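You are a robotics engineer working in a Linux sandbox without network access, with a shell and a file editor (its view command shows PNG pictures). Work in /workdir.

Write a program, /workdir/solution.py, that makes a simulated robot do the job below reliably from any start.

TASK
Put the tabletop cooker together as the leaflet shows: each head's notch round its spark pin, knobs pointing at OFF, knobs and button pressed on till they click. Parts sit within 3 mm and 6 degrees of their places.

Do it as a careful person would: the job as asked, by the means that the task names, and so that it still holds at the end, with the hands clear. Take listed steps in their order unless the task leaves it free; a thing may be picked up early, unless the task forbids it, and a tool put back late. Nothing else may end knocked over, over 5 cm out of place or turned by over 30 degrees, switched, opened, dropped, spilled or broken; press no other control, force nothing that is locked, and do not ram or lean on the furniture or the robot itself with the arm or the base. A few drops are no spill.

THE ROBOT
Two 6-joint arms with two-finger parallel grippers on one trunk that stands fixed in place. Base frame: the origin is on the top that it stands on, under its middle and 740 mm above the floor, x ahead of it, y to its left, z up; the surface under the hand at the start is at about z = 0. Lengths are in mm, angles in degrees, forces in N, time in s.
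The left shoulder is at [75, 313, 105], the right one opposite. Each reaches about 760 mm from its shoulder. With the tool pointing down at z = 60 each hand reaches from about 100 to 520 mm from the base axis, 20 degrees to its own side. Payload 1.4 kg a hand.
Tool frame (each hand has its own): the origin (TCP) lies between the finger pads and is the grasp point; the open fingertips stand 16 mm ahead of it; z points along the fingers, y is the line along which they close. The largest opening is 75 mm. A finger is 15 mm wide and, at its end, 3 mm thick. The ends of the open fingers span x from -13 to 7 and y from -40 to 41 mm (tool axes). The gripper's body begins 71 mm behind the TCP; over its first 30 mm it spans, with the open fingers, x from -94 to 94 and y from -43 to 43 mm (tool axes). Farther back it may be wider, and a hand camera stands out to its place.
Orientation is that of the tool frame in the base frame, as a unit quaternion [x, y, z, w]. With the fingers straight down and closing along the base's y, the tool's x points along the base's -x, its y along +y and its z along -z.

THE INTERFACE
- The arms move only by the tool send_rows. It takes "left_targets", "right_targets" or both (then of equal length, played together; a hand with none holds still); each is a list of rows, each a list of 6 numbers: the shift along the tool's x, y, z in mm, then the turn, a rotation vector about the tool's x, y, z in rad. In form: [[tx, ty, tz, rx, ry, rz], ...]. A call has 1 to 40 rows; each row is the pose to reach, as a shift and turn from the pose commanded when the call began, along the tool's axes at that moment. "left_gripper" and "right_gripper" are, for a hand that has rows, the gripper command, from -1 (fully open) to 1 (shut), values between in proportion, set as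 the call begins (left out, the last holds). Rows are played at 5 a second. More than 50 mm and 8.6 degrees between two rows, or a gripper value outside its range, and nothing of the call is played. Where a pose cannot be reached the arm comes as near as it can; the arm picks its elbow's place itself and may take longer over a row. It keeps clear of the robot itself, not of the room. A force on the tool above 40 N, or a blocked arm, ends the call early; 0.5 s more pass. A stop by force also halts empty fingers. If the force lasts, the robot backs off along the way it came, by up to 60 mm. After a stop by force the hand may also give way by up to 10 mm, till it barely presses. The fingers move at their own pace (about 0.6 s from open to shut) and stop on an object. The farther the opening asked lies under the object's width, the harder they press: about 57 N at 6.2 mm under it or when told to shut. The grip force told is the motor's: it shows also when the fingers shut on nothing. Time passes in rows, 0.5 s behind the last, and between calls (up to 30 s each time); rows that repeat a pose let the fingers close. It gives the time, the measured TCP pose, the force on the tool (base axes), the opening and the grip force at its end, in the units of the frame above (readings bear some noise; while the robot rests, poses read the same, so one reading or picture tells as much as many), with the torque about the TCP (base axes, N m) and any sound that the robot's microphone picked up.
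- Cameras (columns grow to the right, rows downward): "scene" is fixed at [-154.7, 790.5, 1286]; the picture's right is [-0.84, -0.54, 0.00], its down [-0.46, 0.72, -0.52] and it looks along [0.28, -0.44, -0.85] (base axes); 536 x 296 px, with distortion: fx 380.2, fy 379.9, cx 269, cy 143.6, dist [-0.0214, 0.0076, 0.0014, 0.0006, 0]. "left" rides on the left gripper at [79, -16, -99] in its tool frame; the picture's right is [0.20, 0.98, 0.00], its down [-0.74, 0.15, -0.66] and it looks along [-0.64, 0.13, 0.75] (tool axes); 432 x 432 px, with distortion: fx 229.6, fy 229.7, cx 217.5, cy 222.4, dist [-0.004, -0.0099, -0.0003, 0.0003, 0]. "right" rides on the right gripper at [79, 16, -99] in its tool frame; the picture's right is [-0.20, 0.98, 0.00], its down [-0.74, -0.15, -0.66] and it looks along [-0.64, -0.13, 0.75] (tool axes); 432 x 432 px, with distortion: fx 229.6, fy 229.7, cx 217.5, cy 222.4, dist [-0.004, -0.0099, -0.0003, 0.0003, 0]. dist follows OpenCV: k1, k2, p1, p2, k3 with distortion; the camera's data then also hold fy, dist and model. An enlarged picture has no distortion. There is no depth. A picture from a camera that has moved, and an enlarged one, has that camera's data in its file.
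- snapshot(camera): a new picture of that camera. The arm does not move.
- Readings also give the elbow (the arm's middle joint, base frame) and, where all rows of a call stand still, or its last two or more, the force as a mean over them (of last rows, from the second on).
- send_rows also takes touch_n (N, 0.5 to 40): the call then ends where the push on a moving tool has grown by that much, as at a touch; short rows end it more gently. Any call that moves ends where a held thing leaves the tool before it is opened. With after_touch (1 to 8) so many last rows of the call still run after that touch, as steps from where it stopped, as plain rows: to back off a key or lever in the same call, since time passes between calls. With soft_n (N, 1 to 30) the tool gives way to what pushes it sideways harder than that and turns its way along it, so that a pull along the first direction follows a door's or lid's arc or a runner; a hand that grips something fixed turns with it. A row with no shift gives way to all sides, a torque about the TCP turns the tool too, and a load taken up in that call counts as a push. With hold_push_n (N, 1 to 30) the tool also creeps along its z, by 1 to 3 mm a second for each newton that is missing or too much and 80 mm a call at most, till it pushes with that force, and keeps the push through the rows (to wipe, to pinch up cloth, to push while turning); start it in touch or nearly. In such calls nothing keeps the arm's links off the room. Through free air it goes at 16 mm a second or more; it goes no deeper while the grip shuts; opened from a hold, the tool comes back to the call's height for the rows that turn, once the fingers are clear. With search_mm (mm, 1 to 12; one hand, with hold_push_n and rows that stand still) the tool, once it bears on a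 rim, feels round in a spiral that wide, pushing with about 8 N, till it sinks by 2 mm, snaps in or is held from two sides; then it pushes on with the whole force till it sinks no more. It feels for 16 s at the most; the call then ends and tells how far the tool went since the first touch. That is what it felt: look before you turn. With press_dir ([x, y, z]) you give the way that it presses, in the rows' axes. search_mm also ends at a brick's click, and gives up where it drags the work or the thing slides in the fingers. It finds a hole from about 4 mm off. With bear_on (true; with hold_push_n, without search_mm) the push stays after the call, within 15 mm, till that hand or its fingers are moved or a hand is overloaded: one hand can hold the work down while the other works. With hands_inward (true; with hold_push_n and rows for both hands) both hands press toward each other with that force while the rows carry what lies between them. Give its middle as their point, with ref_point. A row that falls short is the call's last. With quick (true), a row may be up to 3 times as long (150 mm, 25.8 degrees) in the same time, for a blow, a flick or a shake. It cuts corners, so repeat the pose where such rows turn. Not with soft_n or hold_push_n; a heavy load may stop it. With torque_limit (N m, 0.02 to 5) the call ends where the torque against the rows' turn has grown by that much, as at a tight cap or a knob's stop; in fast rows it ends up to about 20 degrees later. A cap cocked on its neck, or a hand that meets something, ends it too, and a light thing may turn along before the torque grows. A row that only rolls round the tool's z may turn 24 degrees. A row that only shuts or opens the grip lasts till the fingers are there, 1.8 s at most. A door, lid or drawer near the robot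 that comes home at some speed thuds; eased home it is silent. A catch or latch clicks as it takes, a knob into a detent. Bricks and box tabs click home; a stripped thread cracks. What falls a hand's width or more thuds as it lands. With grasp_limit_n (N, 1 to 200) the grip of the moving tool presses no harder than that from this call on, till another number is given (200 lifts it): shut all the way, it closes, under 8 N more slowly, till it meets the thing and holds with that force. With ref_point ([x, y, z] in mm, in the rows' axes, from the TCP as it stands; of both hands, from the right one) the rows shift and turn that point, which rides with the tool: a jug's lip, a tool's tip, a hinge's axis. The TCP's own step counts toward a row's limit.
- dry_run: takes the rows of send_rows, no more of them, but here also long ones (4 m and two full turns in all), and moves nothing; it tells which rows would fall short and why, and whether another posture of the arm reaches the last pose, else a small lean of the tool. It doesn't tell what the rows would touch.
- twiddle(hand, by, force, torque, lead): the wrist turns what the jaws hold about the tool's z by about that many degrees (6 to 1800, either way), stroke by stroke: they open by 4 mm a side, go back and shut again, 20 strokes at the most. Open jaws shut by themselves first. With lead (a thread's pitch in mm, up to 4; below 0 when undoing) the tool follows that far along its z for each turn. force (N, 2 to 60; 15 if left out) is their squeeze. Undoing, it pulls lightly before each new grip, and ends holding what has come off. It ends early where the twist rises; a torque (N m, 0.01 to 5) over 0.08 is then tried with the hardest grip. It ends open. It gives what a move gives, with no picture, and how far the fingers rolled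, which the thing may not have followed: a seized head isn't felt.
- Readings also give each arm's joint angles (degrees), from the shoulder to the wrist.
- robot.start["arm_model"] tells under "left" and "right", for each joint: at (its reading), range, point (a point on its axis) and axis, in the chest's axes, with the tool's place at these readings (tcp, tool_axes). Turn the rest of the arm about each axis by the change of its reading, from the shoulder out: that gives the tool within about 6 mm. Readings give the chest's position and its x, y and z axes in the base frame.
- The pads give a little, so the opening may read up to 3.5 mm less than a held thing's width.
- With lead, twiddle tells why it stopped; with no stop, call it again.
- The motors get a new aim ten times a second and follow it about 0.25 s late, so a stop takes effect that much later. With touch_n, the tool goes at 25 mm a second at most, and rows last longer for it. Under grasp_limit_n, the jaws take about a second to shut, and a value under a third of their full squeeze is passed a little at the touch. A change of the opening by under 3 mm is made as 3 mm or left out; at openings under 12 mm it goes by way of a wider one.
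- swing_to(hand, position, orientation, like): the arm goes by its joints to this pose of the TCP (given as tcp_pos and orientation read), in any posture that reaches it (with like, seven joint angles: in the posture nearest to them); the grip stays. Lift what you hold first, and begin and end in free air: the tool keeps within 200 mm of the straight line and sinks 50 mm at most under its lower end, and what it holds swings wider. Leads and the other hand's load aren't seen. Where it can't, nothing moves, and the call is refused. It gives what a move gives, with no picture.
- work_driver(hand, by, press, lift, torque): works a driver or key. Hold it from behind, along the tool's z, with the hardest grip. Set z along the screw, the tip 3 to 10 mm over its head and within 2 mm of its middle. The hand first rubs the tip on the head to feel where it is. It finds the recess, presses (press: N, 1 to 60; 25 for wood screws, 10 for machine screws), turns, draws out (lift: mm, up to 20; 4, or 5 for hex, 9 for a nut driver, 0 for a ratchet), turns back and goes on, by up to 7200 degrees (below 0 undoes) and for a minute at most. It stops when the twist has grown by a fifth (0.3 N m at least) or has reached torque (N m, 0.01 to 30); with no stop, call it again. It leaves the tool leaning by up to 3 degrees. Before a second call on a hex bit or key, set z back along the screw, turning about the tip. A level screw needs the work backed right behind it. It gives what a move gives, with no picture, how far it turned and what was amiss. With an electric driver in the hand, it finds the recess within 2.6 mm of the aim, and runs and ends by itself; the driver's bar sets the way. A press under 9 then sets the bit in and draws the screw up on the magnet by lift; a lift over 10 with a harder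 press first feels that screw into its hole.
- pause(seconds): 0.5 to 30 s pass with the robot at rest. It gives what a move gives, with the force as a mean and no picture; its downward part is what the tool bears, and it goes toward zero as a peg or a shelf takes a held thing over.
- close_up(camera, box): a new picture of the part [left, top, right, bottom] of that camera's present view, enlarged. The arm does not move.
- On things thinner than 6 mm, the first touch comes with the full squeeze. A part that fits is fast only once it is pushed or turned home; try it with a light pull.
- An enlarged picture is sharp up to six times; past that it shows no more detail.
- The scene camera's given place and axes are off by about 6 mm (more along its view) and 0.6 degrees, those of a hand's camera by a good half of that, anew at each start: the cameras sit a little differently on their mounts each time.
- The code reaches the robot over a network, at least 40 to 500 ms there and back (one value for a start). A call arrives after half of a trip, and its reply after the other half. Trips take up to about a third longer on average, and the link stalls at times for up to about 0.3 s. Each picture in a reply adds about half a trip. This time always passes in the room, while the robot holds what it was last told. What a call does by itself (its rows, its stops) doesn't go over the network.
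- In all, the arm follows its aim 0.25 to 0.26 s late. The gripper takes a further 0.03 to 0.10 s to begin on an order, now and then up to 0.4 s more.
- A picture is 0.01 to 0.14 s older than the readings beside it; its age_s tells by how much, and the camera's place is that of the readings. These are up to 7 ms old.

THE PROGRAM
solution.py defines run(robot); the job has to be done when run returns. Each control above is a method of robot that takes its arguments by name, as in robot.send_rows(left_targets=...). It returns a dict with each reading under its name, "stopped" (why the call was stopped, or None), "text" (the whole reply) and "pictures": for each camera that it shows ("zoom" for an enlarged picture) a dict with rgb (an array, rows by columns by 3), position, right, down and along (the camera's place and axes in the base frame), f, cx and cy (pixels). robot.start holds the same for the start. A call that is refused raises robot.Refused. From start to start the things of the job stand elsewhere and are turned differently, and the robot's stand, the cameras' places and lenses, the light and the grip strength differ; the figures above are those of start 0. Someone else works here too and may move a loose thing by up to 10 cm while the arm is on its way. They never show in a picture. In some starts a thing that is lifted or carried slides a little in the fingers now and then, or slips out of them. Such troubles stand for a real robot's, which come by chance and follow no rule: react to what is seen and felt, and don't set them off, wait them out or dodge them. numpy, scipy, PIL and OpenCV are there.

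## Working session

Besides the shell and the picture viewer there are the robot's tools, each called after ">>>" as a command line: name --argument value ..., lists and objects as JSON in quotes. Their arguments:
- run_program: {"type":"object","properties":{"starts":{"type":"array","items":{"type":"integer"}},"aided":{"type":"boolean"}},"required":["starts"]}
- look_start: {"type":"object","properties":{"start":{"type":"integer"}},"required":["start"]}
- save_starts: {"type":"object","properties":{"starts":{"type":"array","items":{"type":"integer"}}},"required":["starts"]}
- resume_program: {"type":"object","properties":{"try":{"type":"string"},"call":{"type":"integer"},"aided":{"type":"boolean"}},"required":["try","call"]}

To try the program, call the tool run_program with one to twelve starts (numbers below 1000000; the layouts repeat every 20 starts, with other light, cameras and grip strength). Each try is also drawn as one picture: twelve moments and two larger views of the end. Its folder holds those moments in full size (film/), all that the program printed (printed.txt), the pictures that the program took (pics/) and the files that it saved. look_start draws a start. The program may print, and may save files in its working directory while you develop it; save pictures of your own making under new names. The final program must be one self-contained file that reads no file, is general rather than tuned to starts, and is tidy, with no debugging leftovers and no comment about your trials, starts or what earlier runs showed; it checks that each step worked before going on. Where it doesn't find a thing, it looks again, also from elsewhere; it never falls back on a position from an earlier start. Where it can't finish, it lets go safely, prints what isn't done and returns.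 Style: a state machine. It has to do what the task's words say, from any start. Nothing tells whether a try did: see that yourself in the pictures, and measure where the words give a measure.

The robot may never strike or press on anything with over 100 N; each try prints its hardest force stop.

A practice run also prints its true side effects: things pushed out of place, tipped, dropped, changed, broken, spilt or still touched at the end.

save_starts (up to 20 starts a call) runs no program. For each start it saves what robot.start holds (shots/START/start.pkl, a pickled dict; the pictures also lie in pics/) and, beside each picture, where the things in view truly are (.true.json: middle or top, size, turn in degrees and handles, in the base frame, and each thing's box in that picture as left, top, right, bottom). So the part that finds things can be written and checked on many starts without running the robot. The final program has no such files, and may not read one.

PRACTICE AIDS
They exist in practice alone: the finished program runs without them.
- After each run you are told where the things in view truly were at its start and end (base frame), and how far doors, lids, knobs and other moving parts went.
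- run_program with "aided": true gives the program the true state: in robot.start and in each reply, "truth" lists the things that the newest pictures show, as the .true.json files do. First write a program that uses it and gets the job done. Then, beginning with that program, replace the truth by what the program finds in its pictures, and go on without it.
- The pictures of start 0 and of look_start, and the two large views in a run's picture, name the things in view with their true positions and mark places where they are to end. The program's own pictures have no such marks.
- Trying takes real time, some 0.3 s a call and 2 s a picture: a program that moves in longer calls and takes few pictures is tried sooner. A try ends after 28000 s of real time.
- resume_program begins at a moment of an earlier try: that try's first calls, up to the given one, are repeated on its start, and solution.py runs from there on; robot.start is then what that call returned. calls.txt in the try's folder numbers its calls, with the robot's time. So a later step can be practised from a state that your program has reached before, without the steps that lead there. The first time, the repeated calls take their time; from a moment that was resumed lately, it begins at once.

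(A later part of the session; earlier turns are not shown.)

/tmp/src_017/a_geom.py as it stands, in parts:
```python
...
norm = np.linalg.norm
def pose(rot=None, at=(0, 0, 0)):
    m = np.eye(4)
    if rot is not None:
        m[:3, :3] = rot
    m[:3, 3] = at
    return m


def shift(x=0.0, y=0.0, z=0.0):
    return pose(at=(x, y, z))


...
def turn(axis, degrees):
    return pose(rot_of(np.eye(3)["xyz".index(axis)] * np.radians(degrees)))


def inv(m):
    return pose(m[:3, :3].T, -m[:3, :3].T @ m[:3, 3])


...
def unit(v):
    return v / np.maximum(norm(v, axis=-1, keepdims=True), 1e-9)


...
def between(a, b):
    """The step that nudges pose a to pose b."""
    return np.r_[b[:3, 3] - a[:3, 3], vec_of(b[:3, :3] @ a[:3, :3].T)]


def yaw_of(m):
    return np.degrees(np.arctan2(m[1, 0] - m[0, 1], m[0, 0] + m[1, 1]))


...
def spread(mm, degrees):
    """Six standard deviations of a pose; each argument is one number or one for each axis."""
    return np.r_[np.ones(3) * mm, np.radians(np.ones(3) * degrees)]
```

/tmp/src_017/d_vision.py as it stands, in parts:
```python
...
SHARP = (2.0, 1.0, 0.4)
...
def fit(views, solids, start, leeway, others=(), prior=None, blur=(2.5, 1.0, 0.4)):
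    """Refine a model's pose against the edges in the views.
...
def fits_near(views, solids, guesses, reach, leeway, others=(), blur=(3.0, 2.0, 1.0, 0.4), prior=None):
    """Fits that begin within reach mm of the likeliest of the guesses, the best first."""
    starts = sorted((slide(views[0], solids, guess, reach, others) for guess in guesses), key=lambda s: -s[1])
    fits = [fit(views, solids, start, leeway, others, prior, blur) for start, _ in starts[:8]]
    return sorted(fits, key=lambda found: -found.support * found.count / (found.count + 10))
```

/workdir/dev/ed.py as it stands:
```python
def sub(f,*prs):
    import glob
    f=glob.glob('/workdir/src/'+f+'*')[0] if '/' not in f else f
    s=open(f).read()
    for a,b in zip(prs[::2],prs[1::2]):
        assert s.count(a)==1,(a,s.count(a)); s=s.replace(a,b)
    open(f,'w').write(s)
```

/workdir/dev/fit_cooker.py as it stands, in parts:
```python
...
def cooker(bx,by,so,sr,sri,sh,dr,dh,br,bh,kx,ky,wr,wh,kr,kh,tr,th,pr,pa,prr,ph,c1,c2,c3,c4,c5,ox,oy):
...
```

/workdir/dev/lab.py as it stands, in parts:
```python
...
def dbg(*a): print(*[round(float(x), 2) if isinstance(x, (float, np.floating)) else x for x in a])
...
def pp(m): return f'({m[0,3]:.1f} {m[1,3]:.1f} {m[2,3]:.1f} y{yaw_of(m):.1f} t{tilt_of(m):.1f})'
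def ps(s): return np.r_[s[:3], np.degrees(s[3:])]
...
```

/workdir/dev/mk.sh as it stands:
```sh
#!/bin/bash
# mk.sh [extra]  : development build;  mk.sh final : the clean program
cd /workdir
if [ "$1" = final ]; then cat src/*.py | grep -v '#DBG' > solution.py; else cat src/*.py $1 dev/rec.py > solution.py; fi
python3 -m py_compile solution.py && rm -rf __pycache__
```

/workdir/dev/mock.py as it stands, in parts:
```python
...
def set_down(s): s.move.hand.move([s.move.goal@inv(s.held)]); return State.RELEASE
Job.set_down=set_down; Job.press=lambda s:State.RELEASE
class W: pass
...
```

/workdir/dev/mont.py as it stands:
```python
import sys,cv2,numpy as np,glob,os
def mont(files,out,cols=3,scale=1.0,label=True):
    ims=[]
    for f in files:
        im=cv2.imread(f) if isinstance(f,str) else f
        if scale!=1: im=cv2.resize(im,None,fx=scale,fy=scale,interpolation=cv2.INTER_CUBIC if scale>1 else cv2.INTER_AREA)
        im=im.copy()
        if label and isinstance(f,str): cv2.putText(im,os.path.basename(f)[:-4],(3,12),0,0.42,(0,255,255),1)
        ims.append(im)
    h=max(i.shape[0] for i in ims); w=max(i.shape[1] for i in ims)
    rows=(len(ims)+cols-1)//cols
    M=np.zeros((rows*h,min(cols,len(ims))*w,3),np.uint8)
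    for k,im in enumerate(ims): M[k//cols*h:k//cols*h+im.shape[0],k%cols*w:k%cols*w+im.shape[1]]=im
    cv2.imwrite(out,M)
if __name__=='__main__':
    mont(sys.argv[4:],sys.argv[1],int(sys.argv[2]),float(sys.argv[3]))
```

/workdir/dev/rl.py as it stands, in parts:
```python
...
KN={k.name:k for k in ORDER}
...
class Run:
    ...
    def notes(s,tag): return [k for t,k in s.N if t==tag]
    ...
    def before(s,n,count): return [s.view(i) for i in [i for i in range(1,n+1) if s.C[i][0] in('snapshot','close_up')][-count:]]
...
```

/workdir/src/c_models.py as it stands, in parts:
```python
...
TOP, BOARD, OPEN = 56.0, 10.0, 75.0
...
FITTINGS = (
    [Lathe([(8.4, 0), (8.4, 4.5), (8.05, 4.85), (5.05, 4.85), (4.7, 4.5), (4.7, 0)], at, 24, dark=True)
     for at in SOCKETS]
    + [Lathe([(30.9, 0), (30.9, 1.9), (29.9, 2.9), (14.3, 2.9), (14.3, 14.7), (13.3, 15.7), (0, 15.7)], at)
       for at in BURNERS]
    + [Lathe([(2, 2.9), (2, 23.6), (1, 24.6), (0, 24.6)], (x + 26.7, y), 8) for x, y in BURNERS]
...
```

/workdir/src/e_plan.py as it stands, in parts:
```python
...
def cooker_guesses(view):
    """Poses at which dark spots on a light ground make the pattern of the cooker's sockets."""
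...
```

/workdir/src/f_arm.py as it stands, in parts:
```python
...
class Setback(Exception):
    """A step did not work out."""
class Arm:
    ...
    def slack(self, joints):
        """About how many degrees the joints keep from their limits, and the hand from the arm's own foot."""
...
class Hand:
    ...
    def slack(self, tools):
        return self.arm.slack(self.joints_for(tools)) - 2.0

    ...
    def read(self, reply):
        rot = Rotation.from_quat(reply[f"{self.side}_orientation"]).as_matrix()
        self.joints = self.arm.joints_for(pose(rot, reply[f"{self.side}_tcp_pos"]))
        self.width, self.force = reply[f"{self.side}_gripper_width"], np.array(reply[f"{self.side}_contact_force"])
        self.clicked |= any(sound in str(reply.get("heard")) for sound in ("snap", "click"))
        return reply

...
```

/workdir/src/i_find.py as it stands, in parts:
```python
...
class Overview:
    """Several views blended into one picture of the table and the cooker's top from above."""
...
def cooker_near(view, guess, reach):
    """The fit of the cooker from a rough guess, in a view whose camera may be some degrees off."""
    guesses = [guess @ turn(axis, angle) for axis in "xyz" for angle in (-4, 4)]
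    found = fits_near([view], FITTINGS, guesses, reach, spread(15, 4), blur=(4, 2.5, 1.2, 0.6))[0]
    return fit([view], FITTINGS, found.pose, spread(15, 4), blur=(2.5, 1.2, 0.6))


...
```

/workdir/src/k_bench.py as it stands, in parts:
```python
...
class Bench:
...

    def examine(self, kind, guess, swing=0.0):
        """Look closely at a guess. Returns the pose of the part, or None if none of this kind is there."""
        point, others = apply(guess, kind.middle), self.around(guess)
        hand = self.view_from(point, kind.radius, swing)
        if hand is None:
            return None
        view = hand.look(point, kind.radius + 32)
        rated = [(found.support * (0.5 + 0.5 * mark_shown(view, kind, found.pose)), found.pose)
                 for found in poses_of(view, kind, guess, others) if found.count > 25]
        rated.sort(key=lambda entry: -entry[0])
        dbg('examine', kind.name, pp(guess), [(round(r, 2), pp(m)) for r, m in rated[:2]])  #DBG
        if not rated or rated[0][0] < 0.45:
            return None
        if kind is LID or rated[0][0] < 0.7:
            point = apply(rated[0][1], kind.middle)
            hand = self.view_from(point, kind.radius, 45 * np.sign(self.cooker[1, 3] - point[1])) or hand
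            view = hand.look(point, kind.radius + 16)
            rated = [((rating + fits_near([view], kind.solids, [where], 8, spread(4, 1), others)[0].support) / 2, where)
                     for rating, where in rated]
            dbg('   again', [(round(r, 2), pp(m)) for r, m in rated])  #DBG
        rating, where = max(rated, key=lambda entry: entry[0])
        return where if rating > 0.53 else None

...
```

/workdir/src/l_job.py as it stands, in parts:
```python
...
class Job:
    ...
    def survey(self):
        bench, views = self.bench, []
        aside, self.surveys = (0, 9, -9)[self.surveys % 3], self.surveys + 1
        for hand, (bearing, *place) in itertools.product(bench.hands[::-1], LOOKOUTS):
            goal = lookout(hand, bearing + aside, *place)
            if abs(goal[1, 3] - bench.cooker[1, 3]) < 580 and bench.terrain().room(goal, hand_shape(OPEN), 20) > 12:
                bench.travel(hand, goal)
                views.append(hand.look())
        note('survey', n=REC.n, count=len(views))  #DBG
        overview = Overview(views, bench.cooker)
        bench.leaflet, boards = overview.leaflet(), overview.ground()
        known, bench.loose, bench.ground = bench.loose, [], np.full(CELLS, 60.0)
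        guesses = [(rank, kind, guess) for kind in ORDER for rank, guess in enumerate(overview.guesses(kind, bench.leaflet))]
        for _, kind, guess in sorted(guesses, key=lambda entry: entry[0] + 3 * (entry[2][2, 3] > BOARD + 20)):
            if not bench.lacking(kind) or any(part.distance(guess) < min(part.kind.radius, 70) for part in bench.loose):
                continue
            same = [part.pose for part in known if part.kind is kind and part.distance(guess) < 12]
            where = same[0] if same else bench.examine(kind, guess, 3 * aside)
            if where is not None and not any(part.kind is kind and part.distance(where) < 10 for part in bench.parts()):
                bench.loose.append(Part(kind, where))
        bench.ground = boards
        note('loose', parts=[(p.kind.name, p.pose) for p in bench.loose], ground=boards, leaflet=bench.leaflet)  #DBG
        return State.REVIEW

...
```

```bash
cd /workdir/dev; pkill -f mock.py; python3 - <<'E'
from ed import sub
sub('g_','(1, 6), (0, 14))]','(1, 6), (0, 14), (-1, -4))]','min(0.0, hand.slack(track[-1]))','min(0.0, hand.slack(track[-1]) - 0.01)')
sub('k_','''        seated = [(other.solids, cooker @ where) for (other, _), where in self.seated.items()]
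        base = fits_near([wide, near], FITTINGS, [cooker], 8, spread(4, 0.2), seated + [(kind.solids, guess)],
                         SHARP, self.cooker)[0]
        others = [(solids, base.pose @ inv(cooker) @ where) for solids, where in seated + [(FITTINGS, cooker)]]
''','''        base = fits_near([wide, near], FITTINGS, [cooker], 8, spread(4, 0.2), self.fitted(cooker) + [(kind.solids, guess)],
                         SHARP, self.cooker)[0]
        if base.support < 0.35 and self.follow_cooker(wide, [(kind.solids, guess)]):
            raise Setback("the cooker has been moved")
        others = self.fitted(base.pose) + [(FITTINGS, base.pose)]
''','''    def sight(self, hand,''','''    def follow_cooker(self, view, others):
        """Search all round the place where the cooker stood. Returns whether it is found elsewhere."""
        guesses = [shift(x, y) @ self.cooker @ turn("z", yaw)
                   for x, y in itertools.product(range(-90, 91, 30), repeat=2) for yaw in range(-15, 16, 5)]
        rough = fits_near([view], FITTINGS, guesses, 20, spread(8, (1, 1, 3)), others)
        found = max((fit([view], FITTINGS, where, spread(4, 1), others + self.fitted(where)) for where, *_ in rough),
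                    key=lambda found: found.support * (found.count > 100))
        dbg('follow', pp(found.pose), found.support, found.count)  #DBG
        moved = found.support > 0.45 and norm(between(self.cooker, found.pose)[:2]) > 10
        if moved:
            self.cooker = upright(found.pose, TOP)
        return moved

    def sight(self, hand,''','''    def lacking(self''','''    def fitted(self, cooker):
        """The bodies of the seated parts, with the cooker at this pose."""
        return [(kind.solids, cooker @ where) for (kind, _), where in self.seated.items()]

    def lacking(self''')
sub('a_','''def wrap(degrees''','''def upright(m, height):
    """The pose m set level at a height."""
    return shift(*m[:2, 3], height) @ turn("z", yaw_of(m))


def wrap(degrees''')
sub('l_','shift(*found.pose[:2, 3], TOP) @ turn("z", yaw_of(found.pose))','upright(found.pose, TOP)','shift(*goal[:2, 3], BOARD) @ turn("z", yaw_of(goal))','upright(goal, BOARD)')
E
cat > fc.py <<'E'
from rl import *
import lab
rng=np.random.default_rng(int(sys.argv[1]))
for r in sys.argv[2:]:
    R=Run(r); b=R.bench; S=R.notes('sight')
    for k in [S[0],S[1]]+S[8::14]:
        kind=KN[k['kind']]; z,w=R.before(k['n'],2); a=rng.uniform(0,6.3); d=rng.uniform(25,100)
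        b.cooker=shift(d*np.cos(a),d*np.sin(a))@R.ck@turn('z',rng.uniform(-12,12)); b.seated={(KN[n],i):m for (n,i),m in k['seated'].items()}
        base = fits_near([w,z], FITTINGS, [b.cooker], 8, spread(4, 0.2), b.fitted(b.cooker) + [(kind.solids, k['guess'])],SHARP, b.cooker)[0]
        o=[]; lab.dbg=lambda *a:o.extend(a); t=time.time(); ok=b.follow_cooker(w,[(kind.solids,k['guess'])])
        print(r,kind.name,round(d),'stale %.2f'%base.support,ok,'%.2f'%o[2],o[3],ps(between(R.ck,b.cooker))[[0,1,5]].round(1),'%.0fs'%(time.time()-t))
E
export OMP_NUM_THREADS=1 OPENBLAS_NUM_THREADS=1; (timeout 550 python3 fc.py 0 40 52 > /tmp/m0 2>&1 & timeout 550 python3 fc.py 1 45 53 > /tmp/m1 2>&1; wait); cat /tmp/m0 /tmp/m1
```

```text
40 drip ring 45 stale 0.16 True 0.72 411 [-1.4 -0.5  0.2] 4s
40 drip ring 86 stale 0.28 True 0.72 417 [-0.9 -0.5  0.2] 6s
40 drip ring 80 stale 0.21 True 0.75 757 [-0.6 -0.9 -0.3] 6s
40 burner head 86 stale 0.23 True 0.74 369 [-0.4 -0.5 -0.2] 5s
40 flame ring 28 stale 0.17 True 0.80 302 [-1.  -1.2 -0.3] 5s
40 lid 90 stale 0.20 True 0.86 346 [-1.  -0.6 -0.3] 6s
40 pan support 57 stale 0.18 False 0.42 143 [-17.7  53.9 -11.3] 7s
40 spark button 75 stale 0.26 False 0.29 57 [53.4 53.1  3.5] 5s
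52 drip ring 54 stale 0.17 True 0.76 251 [-0.1  0.1  0. ] 4s
52 drip ring 76 stale 0.14 True 0.46 223 [-14.3  -9.1   9.2] 4s
52 drip ring 54 stale 0.17 True 0.76 86 [-115.3    0.1   -0.3] 3s
52 drip ring 64 stale 0.14 True 0.73 411 [-0.6 -0.5 -0.1] 6s
52 flame ring 92 stale 0.14 True 0.82 171 [-116.     0.2   -0.2] 3s
52 pan support 68 stale 0.22 True 0.85 13 [ -7.8 148.2   6.3] 3s
52 knob 50 stale 0.19 False 0.38 271 [-41.5 -28.5  -2.6] 6s
52 drip ring 42 stale 0.14 False 0.37 227 [ 32.8 -26.3   3. ] 6s
45 drip ring 96 stale 0.13 True 0.92 23 [-163.8 -105.4  -24.7] 2s
45 drip ring 48 stale 0.17 True 0.70 325 [-0.5 -0.7  0. ] 5s
45 drip ring 56 stale 0.16 True 0.72 812 [-1.   0.5  0.1] 6s
45 burner head 82 stale 0.20 True 0.77 577 [ 0.5 -0.5 -0.2] 7s
45 flame ring 84 stale 0.25 True 0.90 57 [-112.7  156.9   -2. ] 4s
45 lid 35 stale 0.22 True 0.89 164 [-116.8   -1.9   -0.2] 4s
45 pan support 45 stale 0.23 True 0.55 114 [ 20.8 -16.2   9.6] 5s
45 lid 61 stale 0.21 False 0.38 101 [-11.9  60.2  11.5] 5s
45 spark button 79 stale 0.20 False 0.30 50 [ 77.4 -17.7   1. ] 5s
53 drip ring 37 stale 0.23 True 0.70 429 [-1.3 -0.3  0.2] 4s
53 drip ring 34 stale 0.18 True 0.69 480 [-0.2 -1.4  0. ] 4s
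53 drip ring 71 stale 0.26 True 0.64 325 [  -5.7 -159.    -0.6] 5s
53 burner head 65 stale 0.25 True 0.54 254 [115.4  -5.4  -0.1] 6s
53 lid 73 stale 0.22 True 0.69 314 [-0.3 -2.  -0.2] 5s
53 drip ring 45 stale 0.15 True 0.83 259 [-0.2 -2.1 -0.2] 4s
53 knob 63 stale 0.19 True 0.72 240 [-1.1 -2.2  0.4] 5s
53 knob 86 stale 0.33 False 0.39 165 [51.6 69.4  4.4] 4s
```

```bash
cd /workdir/dev; python3 - <<'E'
from ed import sub
import re
s=open('/workdir/src/k_bench.py').read()
a=s.index('    def follow_cooker'); b=s.index('    def sight(')
s=s[:a]+s[b:]
s=s.replace('''        if base.support < 0.35 and self.follow_cooker(wide, [(kind.solids, guess)]):
            raise Setback("the cooker has been moved")
''','')
s=s.replace('''    def examine(self''','''    def follow_cooker(self, views):
        """Take on a new pose of the cooker, if the view that shows it best tells that it has been moved."""
        view = max(views, key=lambda view: unit(self.cooker[:3, 3] - view.camera[:3, 3]) @ view.camera[:3, 2])
        rough = [cooker_near(view, guess, 20).pose for guess in [self.cooker] + cooker_guesses(view)]
        found = max((fit([view], FITTINGS, where, spread(4, 1), self.fitted(where)) for where in rough),
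                    key=lambda found: found.support * found.count)
        dbg('follow', ps(between(self.cooker, found.pose)), found.support, found.count)  #DBG
        if found.support > 0.5 and norm(between(self.cooker, found.pose)[:2]) > 12:
            self.cooker = upright(found.pose, TOP)

    def examine(self''')
open('/workdir/src/k_bench.py','w').write(s)
sub('l_','''        overview = Overview(views, bench.cooker)
''','''        bench.follow_cooker(views)
        overview = Overview(views, bench.cooker)
''')
E
cat > fc.py <<'E'
from rl import *
import lab
rng=np.random.default_rng(int(sys.argv[1]))
for r in sys.argv[2:]:
    R=Run(r); b=R.bench; S=R.notes('sight')
    for k in R.notes('survey')[:3]:
        V=R.before(k['n'],k['count']); a=rng.uniform(0,6.3); d=rng.uniform(25,100); res=[]
        b.seated={(KN[n],i):m for s in [s for s in S if s['n']<k['n']][-1:] for (n,i),m in s['seated'].items()}
        for b.cooker in (R.ck,shift(d*np.cos(a),d*np.sin(a))@R.ck@turn('z',rng.uniform(-12,12))):
            o=[]; lab.dbg=lambda *a:o.extend(a); t=time.time(); b.follow_cooker(V); res+=['%.2f'%o[2],o[3],o[1][[0,1,2,5]].round(1) if not res else ps(between(R.ck,b.cooker))[[0,1,5]].round(1),'|']
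        print(r,len(b.seated),round(d),*res,'%.0fs'%(time.time()-t))
E
export OMP_NUM_THREADS=1 OPENBLAS_NUM_THREADS=1; (timeout 550 python3 fc.py 0 40 52 41 42 43 44 79 51 > /tmp/m0 2>&1 & timeout 550 python3 fc.py 1 45 53 55 48 49 50 23 37 > /tmp/m1 2>&1; wait); cat /tmp/m0 /tmp/m1
```

```text
40 0 45 0.68 947 [ 1.7 -0.8 -2.5 -0. ] | 0.68 947 [ 1.8 -0.7 -0. ] | 3s
52 0 86 0.67 893 [-1.1  0.1 -2.   0.7] | 0.67 890 [-1.2  0.4  0.4] | 3s
52 1 80 0.68 405 [-0.2  1.6 -5.5  0.8] | 0.28 911 [-62.  -50.1   1. ] | 2s
52 2 86 0.63 790 [-0.2  1.  -0.5  0.6] | 0.46 487 [ 79.6 -32.9 -11.9] | 1s
41 0 28 0.76 992 [ 0.6  0.9 -1.3  0.1] | 0.76 993 [0.7 1.  0. ] | 3s
41 3 90 0.70 760 [-0.1  0.3 -2.4  0.1] | 0.70 760 [-0.1  0.3  0.1] | 3s
42 0 57 0.68 961 [0.6 0.5 0.4 0.1] | 0.68 961 [0.6 0.5 0.1] | 5s
43 0 75 0.55 950 [ 1.   1.5 -2.1 -0.2] | 0.55 950 [ 1.1  1.6 -0.2] | 3s
43 6 54 0.53 394 [ 0.8  1.7 -3.6 -0.1] | 0.53 388 [ 0.2  1.4 -0.1] | 3s
44 0 76 0.61 952 [ 0.2  0.9 -4.2  0.2] | 0.61 952 [-0.2  0.7  0.2] | 3s
79 0 54 0.69 1055 [1.4 0.8 0.2 0. ] | 0.69 1055 [1.4 0.8 0. ] | 5s
51 0 64 0.74 1016 [ 1.8 -0.4 -2.6  0.3] | 0.74 1016 [ 1.8 -0.4  0.3] | 5s
51 6 92 0.68 572 [ 0.6 -2.5 -3.9  0.1] | 0.23 524 [-91.4   7.4  10.4] | 2s
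51 8 68 0.62 597 [ 2.5  0.  -1.5  0.3] | 0.33 535 [-42.8  52.6  -4.3] | 2s
45 0 96 0.72 865 [-0.6  2.3 -1.9  0.2] | 0.72 865 [-0.6  2.3  0.2] | 5s
45 10 48 0.53 363 [-0.4  1.5 -2.8  0. ] | 0.47 416 [ 46.1 -14.6  -1.8] | 2s
53 0 56 0.65 843 [ 2.3  0.1 -4.4  0.2] | 0.65 843 [2.3 0.1 0.2] | 3s
53 7 82 0.63 534 [ 1.1 -0.6 -0.7 -0.1] | 0.60 580 [ 0.6 -1.4  0.1] | 3s
55 0 84 0.75 839 [ 1.3  2.  -2.8  0.4] | 0.73 1012 [-0.5  1.3 -0. ] | 4s
55 11 35 0.76 267 [ 0.3  1.6  0.7 -0.4] | 0.32 276 [-33.6   9.8  -2.3] | 2s
48 0 45 0.68 1013 [-0.3  0.3 -1.5  0. ] | 0.68 1020 [-0.3  0.2  0.1] | 5s
49 0 61 0.61 946 [ 2.   1.9 -3.3  0. ] | 0.61 946 [2.  1.9 0. ] | 3s
50 0 79 0.76 976 [ 0.4 -0.4 -0.7  0.2] | 0.76 976 [ 0.4 -0.4  0.2] | 5s
50 10 37 0.60 372 [ 0.6  0.5 -2.   0.5] | 0.33 436 [-6.4 36.5 11.3] | 2s
23 0 34 0.75 958 [ 0.3  1.1 -0.2  0.2] | 0.75 958 [0.3 1.1 0.2] | 3s
23 11 71 0.78 108 [ 3.8  5.2 -3.1  1.7] | 0.37 272 [ 12.8 -69.8  10. ] | 2s
37 0 65 0.64 1002 [ 2.7  0.5 -1.1 -0.1] | 0.64 1002 [ 2.7  0.5 -0.1] | 6s
```

```bash
cd /workdir; dev/mk.sh; cd dev; export OMP_NUM_THREADS=1 OPENBLAS_NUM_THREADS=1; sed -i 's/^Job.set_down=set_down;/Bench.follow_cooker=lambda *a:None; Job.set_down=set_down;/' mock.py; timeout 200 python3 mock.py 21 24 | sed 's/np.float64//'
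```

```text
21 (6, 6) ok 14 max ('lid', (27.1)) slack 2.1 [] 13s
22 (15, 7) ok 15 max ('knob', (14.4)) slack 2.0 [] 21s
23 (0, 13) ok 15 max ('lid', (24.0)) slack 2.0 [] 17s
```

>>> run_program --starts '[71,72,73,54,75,56,57,58,99,66,67,63]'

```text
start 71: the program ran to its end; ended at 665 s after 595 calls; force stops 0; side effects: none; picture: runs/020_start71/film.png
truly, at the start (base frame, mm): tabletop cooker middle [358.0, 80.0, 41.0], turned -90.0 degrees; drip ring middle [224.0, 523.0, 13.0], turned -129.0 degrees; burner head middle [413.0, 312.0, 20.0], turned -115.0 degrees; flame ring middle [322.0, 285.0, 17.0], turned -118.0 degrees; burner lid middle [229.0, 338.0, 16.0], turned 103.0 degrees; pan support middle [472.0, 440.0, 33.0], turned 86.0 degrees; drip ring middle [213.0, -337.0, 15.0], turned 163.0 degrees; burner head middle [382.0, -169.0, 20.0], turned 41.0 degrees; flame ring middle [209.0, -228.0, 17.0], turned -48.0 degrees; burner lid middle [334.0, -254.0, 16.0], turned 89.0 degrees; pan support middle [460.0, -305.0, 33.0], turned 163.0 degrees; cooker knob middle [511.0, 320.0, 24.0], turned -157.0 degrees; cooker knob middle [487.0, -170.0, 24.0], turned -94.0 degrees; spark button middle [367.0, 466.0, 19.0], turned -27.0 degrees; drying board middle [362.0, -245.0, 5.0], turned -94.0 degrees; drying board middle [373.0, 395.0, 5.0], turned -90.0 degrees
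truly, at the end (base frame, mm): tabletop cooker middle [358.0, 80.0, 41.0], turned -90.0 degrees; drip ring middle [386.0, 158.0, 62.0], turned 143.0 degrees; burner head middle [386.0, 158.0, 70.0], turned -90.0 degrees; flame ring middle [385.0, 158.0, 81.0], turned 167.0 degrees; burner lid middle [385.0, 158.0, 88.0], turned 71.0 degrees; pan support middle [386.0, 158.0, 79.0], turned 90.0 degrees; drip ring middle [387.0, 2.0, 62.0], turned -93.0 degrees; burner head middle [386.0, 2.0, 70.0], turned -90.0 degrees; flame ring middle [387.0, 1.0, 81.0], turned -3.0 degrees; burner lid middle [387.0, 2.0, 88.0], turned 118.0 degrees; pan support middle [386.0, 2.0, 79.0], turned -180.0 degrees; cooker knob middle [268.0, 158.0, 72.0], turned -91.0 degrees; cooker knob middle [268.0, 2.0, 72.0], turned -90.0 degrees; spark button middle [268.0, 80.0, 67.0], turned -102.0 degrees; drying board middle [362.0, -245.0, 5.0], turned -94.0 degrees; drying board middle [373.0, 395.0, 5.0], turned -90.0 degrees
The cooker is put together.

start 72: the program ran to its end; ended at 818 s after 609 calls; force stops 0; side effects: none; picture: runs/020_start72/film.png
truly, at the start (base frame, mm): tabletop cooker middle [379.0, 225.0, 41.0], turned -91.0 degrees; drip ring middle [267.0, 576.0, 16.0], turned -64.0 degrees; burner head middle [413.0, 462.0, 20.0], turned -115.0 degrees; flame ring middle [324.0, 458.0, 17.0], turned 175.0 degrees; burner lid middle [253.0, 462.0, 16.0], turned -90.0 degrees; pan support middle [479.0, 615.0, 28.0], turned 56.0 degrees; drip ring middle [265.0, -173.0, 16.0], turned 43.0 degrees; burner head middle [413.0, -2.0, 20.0], turned -65.0 degrees; flame ring middle [301.0, -40.0, 17.0], turned -44.0 degrees; burner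 lid middle [228.0, -11.0, 16.0], turned -7.0 degrees; pan support middle [449.0, -214.0, 28.0], turned 65.0 degrees; cooker knob middle [578.0, 492.0, 14.0], turned 23.0 degrees; cooker knob middle [526.0, -38.0, 24.0], turned 47.0 degrees; spark button middle [361.0, 525.0, 19.0], turned -90.0 degrees; drying board middle [373.0, 545.0, 5.0], turned -90.0 degrees; drying board middle [373.0, -85.0, 5.0], turned -90.0 degrees
truly, at the end (base frame, mm): tabletop cooker middle [379.0, 225.0, 41.0], turned -91.0 degrees; drip ring middle [408.0, 303.0, 62.0], turned -108.0 degrees; burner head middle [407.0, 303.0, 70.0], turned -90.0 degrees; flame ring middle [407.0, 303.0, 81.0], turned 146.0 degrees; burner lid middle [407.0, 303.0, 88.0], turned -136.0 degrees; pan support middle [408.0, 303.0, 79.0], turned -1.0 degrees; drip ring middle [406.0, 146.0, 62.0], turned 105.0 degrees; burner head middle [406.0, 146.0, 70.0], turned -90.0 degrees; flame ring middle [406.0, 147.0, 81.0], turned -14.0 degrees; burner lid middle [407.0, 146.0, 88.0], turned 22.0 degrees; pan support middle [406.0, 146.0, 79.0], turned 180.0 degrees; cooker knob middle [290.0, 304.0, 72.0], turned -90.0 degrees; cooker knob middle [288.0, 148.0, 72.0], turned -90.0 degrees; spark button middle [289.0, 226.0, 67.0], turned -150.0 degrees; drying board middle [373.0, -85.0, 5.0], turned -90.0 degrees; cooker leaflet middle [643.0, 230.0, 133.0], turned -90.0 degrees
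The cooker is put together.

start 73: the program ran to its end; ended at 649 s after 558 calls; force stops 0; side effects: none; picture: runs/020_start73/film.png
truly, at the start (base frame, mm): tabletop cooker middle [313.0, 128.0, 41.0], turned -92.0 degrees; drip ring middle [180.0, 502.0, 16.0], turned -78.0 degrees; burner head middle [385.0, 350.0, 20.0], turned 26.0 degrees; flame ring middle [283.0, 362.0, 17.0], turned -90.0 degrees; burner lid middle [172.0, 348.0, 16.0], turned -66.0 degrees; pan support middle [381.0, 589.0, 28.0], turned 82.0 degrees; drip ring middle [260.0, -236.0, 16.0], turned -24.0 degrees; burner head middle [355.0, -98.0, 20.0], turned -66.0 degrees; flame ring middle [275.0, -97.0, 17.0], turned -91.0 degrees; burner lid middle [195.0, -95.0, 16.0], turned -91.0 degrees; pan support middle [466.0, -259.0, 28.0], turned -71.0 degrees; cooker knob middle [492.0, 395.0, 20.0], turned -52.0 degrees; cooker knob middle [453.0, -119.0, 24.0], turned 3.0 degrees; spark button middle [311.0, 425.0, 19.0], turned -90.0 degrees; drying board middle [323.0, 445.0, 5.0], turned -90.0 degrees; drying board middle [313.0, -180.0, 5.0], turned -91.0 degrees
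truly, at the end (base frame, mm): tabletop cooker middle [313.0, 128.0, 41.0], turned -92.0 degrees; drip ring middle [343.0, 205.0, 62.0], turned -155.0 degrees; burner head middle [344.0, 205.0, 70.0], turned -92.0 degrees; flame ring middle [344.0, 205.0, 81.0], turned -122.0 degrees; burner lid middle [344.0, 205.0, 88.0], turned 159.0 degrees; pan support middle [344.0, 205.0, 79.0], turned -2.0 degrees; drip ring middle [338.0, 49.0, 62.0], turned 6.0 degrees; burner head middle [339.0, 50.0, 70.0], turned -92.0 degrees; flame ring middle [339.0, 50.0, 81.0], turned -77.0 degrees; burner lid middle [339.0, 49.0, 88.0], turned -63.0 degrees; pan support middle [339.0, 49.0, 79.0], turned -2.0 degrees; cooker knob middle [225.0, 208.0, 72.0], turned -92.0 degrees; cooker knob middle [221.0, 53.0, 72.0], turned -91.0 degrees; spark button middle [223.0, 131.0, 67.0], turned -166.0 degrees; drying board middle [313.0, -180.0, 5.0], turned -91.0 degrees; drying board middle [323.0, 445.0, 5.0], turned -90.0 degrees
The cooker is put together.

start 54: the program ran to its end; ended at 780 s after 610 calls; force stops 0; side effects: none; picture: runs/020_start54/film.png
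truly, at the start (base frame, mm): tabletop cooker middle [374.0, 78.0, 41.0], turned -90.0 degrees; drip ring middle [240.0, 526.0, 14.0], turned 102.0 degrees; burner head middle [413.0, 312.0, 20.0], turned -115.0 degrees; flame ring middle [306.0, 424.0, 17.0], turned -179.0 degrees; burner lid middle [219.0, 369.0, 16.0], turned -143.0 degrees; pan support middle [472.0, 440.0, 33.0], turned -91.0 degrees; drip ring middle [204.0, -326.0, 14.0], turned 41.0 degrees; burner head middle [371.0, -127.0, 20.0], turned 179.0 degrees; burner lid middle [340.0, -260.0, 16.0], turned -127.0 degrees; pan support middle [455.0, -314.0, 28.0], turned -176.0 degrees; cooker knob middle [590.0, 331.0, 14.0], turned -3.0 degrees; cooker knob middle [497.0, -193.0, 24.0], turned 164.0 degrees; spark button middle [339.0, 358.0, 19.0], turned -101.0 degrees; drying board middle [373.0, -235.0, 5.0], turned -90.0 degrees; drying board middle [373.0, 395.0, 5.0], turned -90.0 degrees; cooker leaflet middle [643.0, 80.0, 133.0], turned -90.0 degrees
truly, at the end (base frame, mm): tabletop cooker middle [374.0, 78.0, 41.0], turned -90.0 degrees; drip ring middle [402.0, 155.0, 62.0], turned 9.0 degrees; burner head middle [402.0, 155.0, 70.0], turned -90.0 degrees; flame ring middle [402.0, 156.0, 81.0], turned 136.0 degrees; burner lid middle [403.0, 156.0, 88.0], turned -144.0 degrees; pan support middle [402.0, 156.0, 79.0], turned -90.0 degrees; drip ring middle [402.0, 0.0, 62.0], turned 177.0 degrees; burner head middle [401.0, 0.0, 70.0], turned -90.0 degrees; flame ring middle [401.0, 0.0, 81.0], turned 75.0 degrees; burner lid middle [402.0, 0.0, 88.0], turned -82.0 degrees; pan support middle [402.0, -1.0, 79.0], turned 180.0 degrees; cooker knob middle [284.0, 156.0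, 72.0], turned -90.0 degrees; cooker knob middle [283.0, 0.0, 72.0], turned -90.0 degrees; spark button middle [284.0, 78.0, 67.0], turned -161.0 degrees; drying board middle [373.0, -235.0, 5.0], turned -90.0 degrees; drying board middle [373.0, 395.0, 5.0], turned -90.0 degrees
The cooker is put together.

start 75: the program ran to its end; ended at 824 s after 720 calls; force stops 0; side effects: none; picture: runs/020_start75/film.png
truly, at the start (base frame, mm): tabletop cooker middle [337.0, 191.0, 41.0], turned -90.0 degrees; drip ring middle [240.0, 565.0, 16.0], turned 104.0 degrees; burner head middle [413.0, 412.0, 20.0], turned -115.0 degrees; flame ring middle [333.0, 412.0, 17.0], turned -90.0 degrees; burner lid middle [206.0, 424.0, 13.0], turned -50.0 degrees; pan support middle [454.0, 625.0, 28.0], turned -103.0 degrees; drip ring middle [270.0, -262.0, 15.0], turned -16.0 degrees; burner head middle [413.0, -52.0, 20.0], turned -65.0 degrees; flame ring middle [297.0, -37.0, 17.0], turned -16.0 degrees; burner lid middle [205.0, -32.0, 13.0], turned 94.0 degrees; pan support middle [523.0, -190.0, 28.0], turned -84.0 degrees; cooker knob middle [547.0, 430.0, 19.0], turned 81.0 degrees; cooker knob middle [504.0, -74.0, 24.0], turned 104.0 degrees; spark button middle [307.0, 466.0, 19.0], turned 25.0 degrees; drying board middle [373.0, -135.0, 5.0], turned -90.0 degrees; drying board middle [373.0, 495.0, 5.0], turned -90.0 degrees
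truly, at the end (base frame, mm): tabletop cooker middle [337.0, 191.0, 41.0], turned -90.0 degrees; drip ring middle [365.0, 269.0, 62.0], turned 44.0 degrees; burner head middle [365.0, 269.0, 70.0], turned -90.0 degrees; flame ring middle [365.0, 269.0, 81.0], turned -105.0 degrees; burner lid middle [365.0, 270.0, 93.0], turned -160.0 degrees; pan support middle [365.0, 270.0, 79.0], turned -180.0 degrees; drip ring middle [365.0, 113.0, 62.0], turned 54.0 degrees; burner head middle [366.0, 113.0, 70.0], turned -89.0 degrees; flame ring middle [365.0, 113.0, 81.0], turned 0.0 degrees; burner lid middle [365.0, 113.0, 88.0], turned -146.0 degrees; pan support middle [366.0, 114.0, 79.0], turned 0.0 degrees; cooker knob middle [247.0, 269.0, 72.0], turned -90.0 degrees; cooker knob middle [248.0, 113.0, 72.0], turned -90.0 degrees; spark button middle [247.0, 191.0, 67.0], turned -34.0 degrees; drying board middle [373.0, -135.0, 5.0], turned -90.0 degrees; cooker leaflet middle [643.0, 180.0, 133.0], turned -90.0 degrees
GRASP: the fingers do not get round the lid
CARRY: the left arm stopped: stopped in row 4 (left hand): the held thing left the tool; the commanded pose is now the measured one
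The cooker is put together.

start 56: the program ran to its end; ended at 877 s after 623 calls; force stops 0; side effects: none; picture: runs/020_start56/film.png
truly, at the start (base frame, mm): tabletop cooker middle [349.0, 39.0, 41.0], turned -88.0 degrees; drip ring middle [240.0, 439.0, 16.0], turned -112.0 degrees; burner head middle [427.0, 284.0, 20.0], turned -146.0 degrees; flame ring middle [333.0, 262.0, 17.0], turned -90.0 degrees; burner lid middle [253.0, 262.0, 16.0], turned -90.0 degrees; pan support middle [399.0, 479.0, 28.0], turned -164.0 degrees; drip ring middle [294.0, -378.0, 16.0], turned 83.0 degrees; burner head middle [413.0, -202.0, 20.0], turned -65.0 degrees; pan support middle [488.0, -401.0, 28.0], turned 4.0 degrees; cooker knob middle [503.0, 270.0, 24.0], turned 1.0 degrees; cooker knob middle [545.0, -233.0, 20.0], turned 147.0 degrees; spark button middle [361.0, 325.0, 19.0], turned -90.0 degrees; drying board middle [373.0, -285.0, 5.0], turned -90.0 degrees; drying board middle [373.0, 345.0, 5.0], turned -90.0 degrees; cooker leaflet middle [643.0, 30.0, 133.0], turned -90.0 degrees
truly, at the end (base frame, mm): tabletop cooker middle [349.0, 39.0, 41.0], turned -88.0 degrees; drip ring middle [375.0, 118.0, 62.0], turned -171.0 degrees; burner head middle [374.0, 118.0, 70.0], turned -89.0 degrees; flame ring middle [374.0, 117.0, 81.0], turned -118.0 degrees; burner lid middle [374.0, 118.0, 88.0], turned -103.0 degrees; pan support middle [375.0, 118.0, 79.0], turned -178.0 degrees; drip ring middle [380.0, -38.0, 62.0], turned 143.0 degrees; burner head middle [379.0, -39.0, 70.0], turned -88.0 degrees; flame ring middle [379.0, -39.0, 81.0], turned 64.0 degrees; burner lid middle [380.0, -39.0, 88.0], turned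 96.0 degrees; pan support middle [380.0, -39.0, 79.0], turned 2.0 degrees; cooker knob middle [257.0, 114.0, 72.0], turned -88.0 degrees; cooker knob middle [261.0, -42.0, 72.0], turned -88.0 degrees; spark button middle [259.0, 36.0, 67.0], turned -134.0 degrees; drying board middle [373.0, -285.0, 5.0], turned -90.0 degrees; drying board middle [373.0, 345.0, 5.0], turned -90.0 degrees
The cooker is put together.

start 57: the program ran to its end; ended at 710 s after 610 calls; force stops 0; side effects: none; picture: runs/020_start57/film.png
truly, at the start (base frame, mm): tabletop cooker middle [351.0, 85.0, 41.0], turned -87.0 degrees; drip ring middle [253.0, 488.0, 16.0], turned -67.0 degrees; burner head middle [424.0, 334.0, 20.0], turned 91.0 degrees; flame ring middle [329.0, 323.0, 17.0], turned -91.0 degrees; burner lid middle [249.0, 324.0, 16.0], turned -91.0 degrees; pan support middle [453.0, 478.0, 33.0], turned -10.0 degrees; drip ring middle [227.0, -315.0, 16.0], turned -12.0 degrees; burner head middle [401.0, -181.0, 20.0], turned -70.0 degrees; flame ring middle [362.0, -333.0, 17.0], turned 23.0 degrees; burner lid middle [241.0, -168.0, 16.0], turned -95.0 degrees; pan support middle [509.0, -349.0, 28.0], turned 29.0 degrees; cooker knob middle [489.0, 321.0, 24.0], turned -91.0 degrees; cooker knob middle [480.0, -188.0, 24.0], turned -95.0 degrees; spark button middle [250.0, 375.0, 19.0], turned 90.0 degrees; drying board middle [354.0, -261.0, 5.0], turned -95.0 degrees; drying board middle [370.0, 405.0, 5.0], turned -91.0 degrees
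truly, at the end (base frame, mm): tabletop cooker middle [351.0, 85.0, 41.0], turned -87.0 degrees; drip ring middle [374.0, 165.0, 62.0], turned -136.0 degrees; burner head middle [374.0, 165.0, 70.0], turned -86.0 degrees; flame ring middle [374.0, 164.0, 81.0], turned -116.0 degrees; burner lid middle [374.0, 164.0, 88.0], turned -162.0 degrees; pan support middle [374.0, 164.0, 79.0], turned -87.0 degrees; drip ring middle [384.0, 8.0, 62.0], turned 23.0 degrees; burner head middle [384.0, 9.0, 70.0], turned -86.0 degrees; flame ring middle [384.0, 9.0, 81.0], turned 78.0 degrees; burner lid middle [384.0, 9.0, 88.0], turned -90.0 degrees; pan support middle [384.0, 9.0, 79.0], turned 93.0 degrees; cooker knob middle [257.0, 157.0, 72.0], turned -86.0 degrees; cooker knob middle [266.0, 2.0, 72.0], turned -87.0 degrees; spark button middle [261.0, 80.0, 67.0], turned 18.0 degrees; drying board middle [354.0, -261.0, 5.0], turned -95.0 degrees; drying board middle [370.0, 405.0, 5.0], turned -91.0 degrees
The cooker is put together.

start 58: the program ran to its end; ended at 865 s after 607 calls; force stops 0; side effects: none; picture: runs/020_start58/film.png
truly, at the start (base frame, mm): tabletop cooker middle [345.0, 70.0, 41.0], turned -90.0 degrees; drip ring middle [248.0, 517.0, 16.0], turned -145.0 degrees; burner head middle [420.0, 339.0, 20.0], turned 23.0 degrees; flame ring middle [333.0, 312.0, 17.0], turned -90.0 degrees; burner lid middle [240.0, 288.0, 16.0], turned -156.0 degrees; pan support middle [441.0, 533.0, 28.0], turned 134.0 degrees; drip ring middle [233.0, -314.0, 16.0], turned -50.0 degrees; burner head middle [410.0, -165.0, 20.0], turned -68.0 degrees; flame ring middle [318.0, -152.0, 17.0], turned 9.0 degrees; pan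 support middle [463.0, -365.0, 28.0], turned -124.0 degrees; cooker knob middle [531.0, 343.0, 24.0], turned -171.0 degrees; cooker knob middle [486.0, -207.0, 24.0], turned -108.0 degrees; spark button middle [361.0, 375.0, 19.0], turned -90.0 degrees; drying board middle [366.0, -246.0, 5.0], turned -93.0 degrees; drying board middle [373.0, 395.0, 5.0], turned -90.0 degrees; cooker leaflet middle [643.0, 80.0, 133.0], turned -90.0 degrees
truly, at the end (base frame, mm): tabletop cooker middle [345.0, 70.0, 41.0], turned -90.0 degrees; drip ring middle [374.0, 147.0, 62.0], turned 142.0 degrees; burner head middle [374.0, 147.0, 70.0], turned -91.0 degrees; flame ring middle [373.0, 147.0, 81.0], turned -134.0 degrees; burner lid middle [373.0, 148.0, 88.0], turned 143.0 degrees; pan support middle [374.0, 147.0, 79.0], turned 90.0 degrees; drip ring middle [372.0, -9.0, 62.0], turned 25.0 degrees; burner head middle [373.0, -9.0, 70.0], turned -90.0 degrees; flame ring middle [373.0, -9.0, 81.0], turned 24.0 degrees; burner lid middle [374.0, -9.0, 88.0], turned -93.0 degrees; pan support middle [373.0, -9.0, 79.0], turned -90.0 degrees; cooker knob middle [256.0, 148.0, 72.0], turned -91.0 degrees; cooker knob middle [255.0, -8.0, 72.0], turned -90.0 degrees; spark button middle [255.0, 70.0, 67.0], turned -151.0 degrees; drying board middle [366.0, -246.0, 5.0], turned -93.0 degrees; drying board middle [373.0, 395.0, 5.0], turned -90.0 degrees
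GRASP: the flame ring is no longer where it was
The cooker is put together.

start 99: the program ran to its end; ended at 673 s after 573 calls; force stops 0; side effects: none; picture: runs/020_start99/film.png
truly, at the start (base frame, mm): tabletop cooker middle [358.0, -20.0, 41.0], turned -90.0 degrees; drip ring middle [241.0, 410.0, 15.0], turned -120.0 degrees; burner head middle [413.0, 212.0, 20.0], turned -115.0 degrees; flame ring middle [320.0, 183.0, 17.0], turned 1.0 degrees; pan support middle [463.0, 398.0, 28.0], turned -111.0 degrees; drip ring middle [216.0, -372.0, 16.0], turned -81.0 degrees; burner head middle [413.0, -252.0, 20.0], turned -65.0 degrees; flame ring middle [322.0, -348.0, 17.0], turned 107.0 degrees; burner lid middle [310.0, -226.0, 16.0], turned -162.0 degrees; pan support middle [460.0, -371.0, 33.0], turned -4.0 degrees; cooker knob middle [498.0, 236.0, 24.0], turned 137.0 degrees; cooker knob middle [493.0, -252.0, 24.0], turned -90.0 degrees; spark button middle [361.0, 275.0, 19.0], turned -90.0 degrees; drying board middle [373.0, 295.0, 5.0], turned -90.0 degrees; drying board middle [373.0, -335.0, 5.0], turned -90.0 degrees; cooker leaflet middle [643.0, -20.0, 133.0], turned -90.0 degrees
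truly, at the end (base frame, mm): tabletop cooker middle [358.0, -20.0, 41.0], turned -90.0 degrees; drip ring middle [386.0, 58.0, 62.0], turned 150.0 degrees; burner head middle [386.0, 58.0, 70.0], turned -90.0 degrees; flame ring middle [386.0, 59.0, 81.0], turned 61.0 degrees; burner lid middle [386.0, 59.0, 88.0], turned -53.0 degrees; pan support middle [386.0, 58.0, 79.0], turned -90.0 degrees; drip ring middle [386.0, -99.0, 62.0], turned -17.0 degrees; burner head middle [386.0, -98.0, 70.0], turned -90.0 degrees; flame ring middle [386.0, -98.0, 81.0], turned 152.0 degrees; burner lid middle [386.0, -98.0, 88.0], turned -72.0 degrees; pan support middle [386.0, -99.0, 79.0], turned 0.0 degrees; cooker knob middle [268.0, 58.0, 72.0], turned -90.0 degrees; cooker knob middle [268.0, -98.0, 72.0], turned -89.0 degrees; spark button middle [268.0, -20.0, 67.0], turned -136.0 degrees; drying board middle [373.0, 295.0, 5.0], turned -90.0 degrees; drying board middle [373.0, -335.0, 5.0], turned -90.0 degrees
The cooker is put together.

start 66: the program ran to its end; ended at 771 s after 563 calls; force stops 0; side effects: none; picture: runs/020_start66/film.png
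truly, at the start (base frame, mm): tabletop cooker middle [331.0, 125.0, 41.0], turned -93.0 degrees; drip ring middle [232.0, 566.0, 16.0], turned 127.0 degrees; burner head middle [363.0, 362.0, 20.0], turned -115.0 degrees; flame ring middle [283.0, 362.0, 17.0], turned -90.0 degrees; burner lid middle [169.0, 343.0, 16.0], turned -170.0 degrees; pan support middle [401.0, 535.0, 28.0], turned -93.0 degrees; drip ring middle [227.0, -276.0, 16.0], turned 5.0 degrees; burner head middle [415.0, -154.0, 20.0], turned -100.0 degrees; flame ring middle [305.0, -89.0, 17.0], turned 5.0 degrees; burner lid middle [175.0, -111.0, 16.0], turned -67.0 degrees; pan support middle [411.0, -295.0, 28.0], turned 26.0 degrees; cooker knob middle [463.0, 372.0, 24.0], turned -90.0 degrees; cooker knob middle [493.0, -117.0, 20.0], turned -5.0 degrees; spark button middle [311.0, 425.0, 19.0], turned -90.0 degrees; drying board middle [323.0, 445.0, 5.0], turned -90.0 degrees; drying board middle [323.0, -185.0, 5.0], turned -90.0 degrees
truly, at the end (base frame, mm): tabletop cooker middle [331.0, 125.0, 41.0], turned -93.0 degrees; drip ring middle [362.0, 200.0, 62.0], turned 52.0 degrees; burner head middle [363.0, 201.0, 70.0], turned -92.0 degrees; flame ring middle [362.0, 200.0, 81.0], turned -122.0 degrees; burner lid middle [362.0, 200.0, 88.0], turned -156.0 degrees; pan support middle [362.0, 201.0, 79.0], turned 177.0 degrees; drip ring middle [354.0, 46.0, 62.0], turned 18.0 degrees; burner head middle [354.0, 45.0, 70.0], turned -92.0 degrees; flame ring middle [354.0, 45.0, 81.0], turned 32.0 degrees; burner lid middle [355.0, 44.0, 88.0], turned -25.0 degrees; pan support middle [355.0, 45.0, 79.0], turned 87.0 degrees; cooker knob middle [244.0, 207.0, 72.0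], turned -93.0 degrees; cooker knob middle [237.0, 51.0, 72.0], turned -93.0 degrees; spark button middle [241.0, 129.0, 67.0], turned -152.0 degrees; drying board middle [323.0, -185.0, 5.0], turned -90.0 degrees; drying board middle [323.0, 445.0, 5.0], turned -90.0 degrees
The cooker is put together.

start 67: the program ran to its end; ended at 675 s after 568 calls; force stops 0; side effects: none; picture: runs/020_start67/film.png
truly, at the start (base frame, mm): tabletop cooker middle [373.0, 87.0, 41.0], turned -91.0 degrees; drip ring middle [211.0, 503.0, 14.0], turned -21.0 degrees; burner head middle [408.0, 320.0, 20.0], turned -116.0 degrees; flame ring middle [328.0, 321.0, 17.0], turned -91.0 degrees; burner lid middle [214.0, 358.0, 16.0], turned -100.0 degrees; pan support middle [432.0, 516.0, 28.0], turned -63.0 degrees; drip ring middle [259.0, -368.0, 14.0], turned 50.0 degrees; burner head middle [413.0, -152.0, 20.0], turned -65.0 degrees; flame ring middle [333.0, -152.0, 17.0], turned -90.0 degrees; burner lid middle [208.0, -186.0, 14.0], turned -66.0 degrees; pan support middle [480.0, -343.0, 28.0], turned 160.0 degrees; cooker knob middle [508.0, 352.0, 24.0], turned 99.0 degrees; cooker knob middle [493.0, -152.0, 24.0], turned -90.0 degrees; spark button middle [357.0, 384.0, 19.0], turned -91.0 degrees; drying board middle [373.0, -235.0, 5.0], turned -90.0 degrees; drying board middle [369.0, 404.0, 5.0], turned -91.0 degrees
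truly, at the end (base frame, mm): tabletop cooker middle [373.0, 87.0, 41.0], turned -91.0 degrees; drip ring middle [402.0, 165.0, 62.0], turned -116.0 degrees; burner head middle [402.0, 165.0, 70.0], turned -91.0 degrees; flame ring middle [401.0, 165.0, 81.0], turned -120.0 degrees; burner lid middle [401.0, 165.0, 88.0], turned -116.0 degrees; pan support middle [402.0, 165.0, 79.0], turned -91.0 degrees; drip ring middle [400.0, 8.0, 62.0], turned 128.0 degrees; burner head middle [400.0, 9.0, 70.0], turned -91.0 degrees; flame ring middle [400.0, 8.0, 81.0], turned -77.0 degrees; burner lid middle [400.0, 8.0, 88.0], turned 43.0 degrees; pan support middle [400.0, 8.0, 79.0], turned 179.0 degrees; cooker knob middle [284.0, 166.0, 72.0], turned -91.0 degrees; cooker knob middle [282.0, 10.0, 72.0], turned -90.0 degrees; spark button middle [283.0, 88.0, 67.0], turned -151.0 degrees; drying board middle [373.0, -235.0, 5.0], turned -90.0 degrees; drying board middle [369.0, 404.0, 5.0], turned -91.0 degrees
The cooker is put together.

start 63: the program ran to its end; ended at 861 s after 648 calls; force stops 0; side effects: none; picture: runs/020_start63/film.png
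truly, at the start (base frame, mm): tabletop cooker middle [370.0, 75.0, 41.0], turned -93.0 degrees; drip ring middle [254.0, 482.0, 16.0], turned -72.0 degrees; burner head middle [400.0, 358.0, 20.0], turned 91.0 degrees; flame ring middle [331.0, 327.0, 17.0], turned -90.0 degrees; burner lid middle [206.0, 311.0, 14.0], turned -129.0 degrees; pan support middle [423.0, 481.0, 33.0], turned 162.0 degrees; drip ring middle [280.0, -329.0, 16.0], turned -139.0 degrees; burner head middle [413.0, -152.0, 20.0], turned -65.0 degrees; flame ring middle [333.0, -152.0, 17.0], turned -90.0 degrees; pan support middle [462.0, -367.0, 28.0], turned -85.0 degrees; cooker knob middle [491.0, 355.0, 24.0], turned 170.0 degrees; cooker knob middle [496.0, -187.0, 24.0], turned -90.0 degrees; spark button middle [267.0, 383.0, 19.0], turned -116.0 degrees; drying board middle [373.0, -235.0, 5.0], turned -90.0 degrees; drying board middle [371.0, 410.0, 5.0], turned -90.0 degrees; cooker leaflet middle [643.0, 80.0, 133.0], turned -90.0 degrees
truly, at the end (base frame, mm): tabletop cooker middle [370.0, 75.0, 41.0], turned -93.0 degrees; drip ring middle [403.0, 151.0, 62.0], turned -140.0 degrees; burner head middle [403.0, 151.0, 70.0], turned -93.0 degrees; flame ring middle [403.0, 150.0, 81.0], turned -123.0 degrees; burner lid middle [402.0, 150.0, 88.0], turned -172.0 degrees; pan support middle [403.0, 151.0, 79.0], turned 177.0 degrees; drip ring middle [394.0, -4.0, 62.0], turned -101.0 degrees; burner head middle [394.0, -5.0, 70.0], turned -93.0 degrees; flame ring middle [394.0, -5.0, 81.0], turned -79.0 degrees; burner lid middle [394.0, -5.0, 88.0], turned 57.0 degrees; pan support middle [394.0, -4.0, 79.0], turned -93.0 degrees; cooker knob middle [285.0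, 158.0, 72.0], turned -93.0 degrees; cooker knob middle [276.0, 3.0, 72.0], turned -93.0 degrees; spark button middle [280.0, 81.0, 67.0], turned -178.0 degrees; drying board middle [373.0, -235.0, 5.0], turned -90.0 degrees; drying board middle [371.0, 410.0, 5.0], turned -90.0 degrees
GRASP: the burner head is no longer where it was
The cooker is put together.
```

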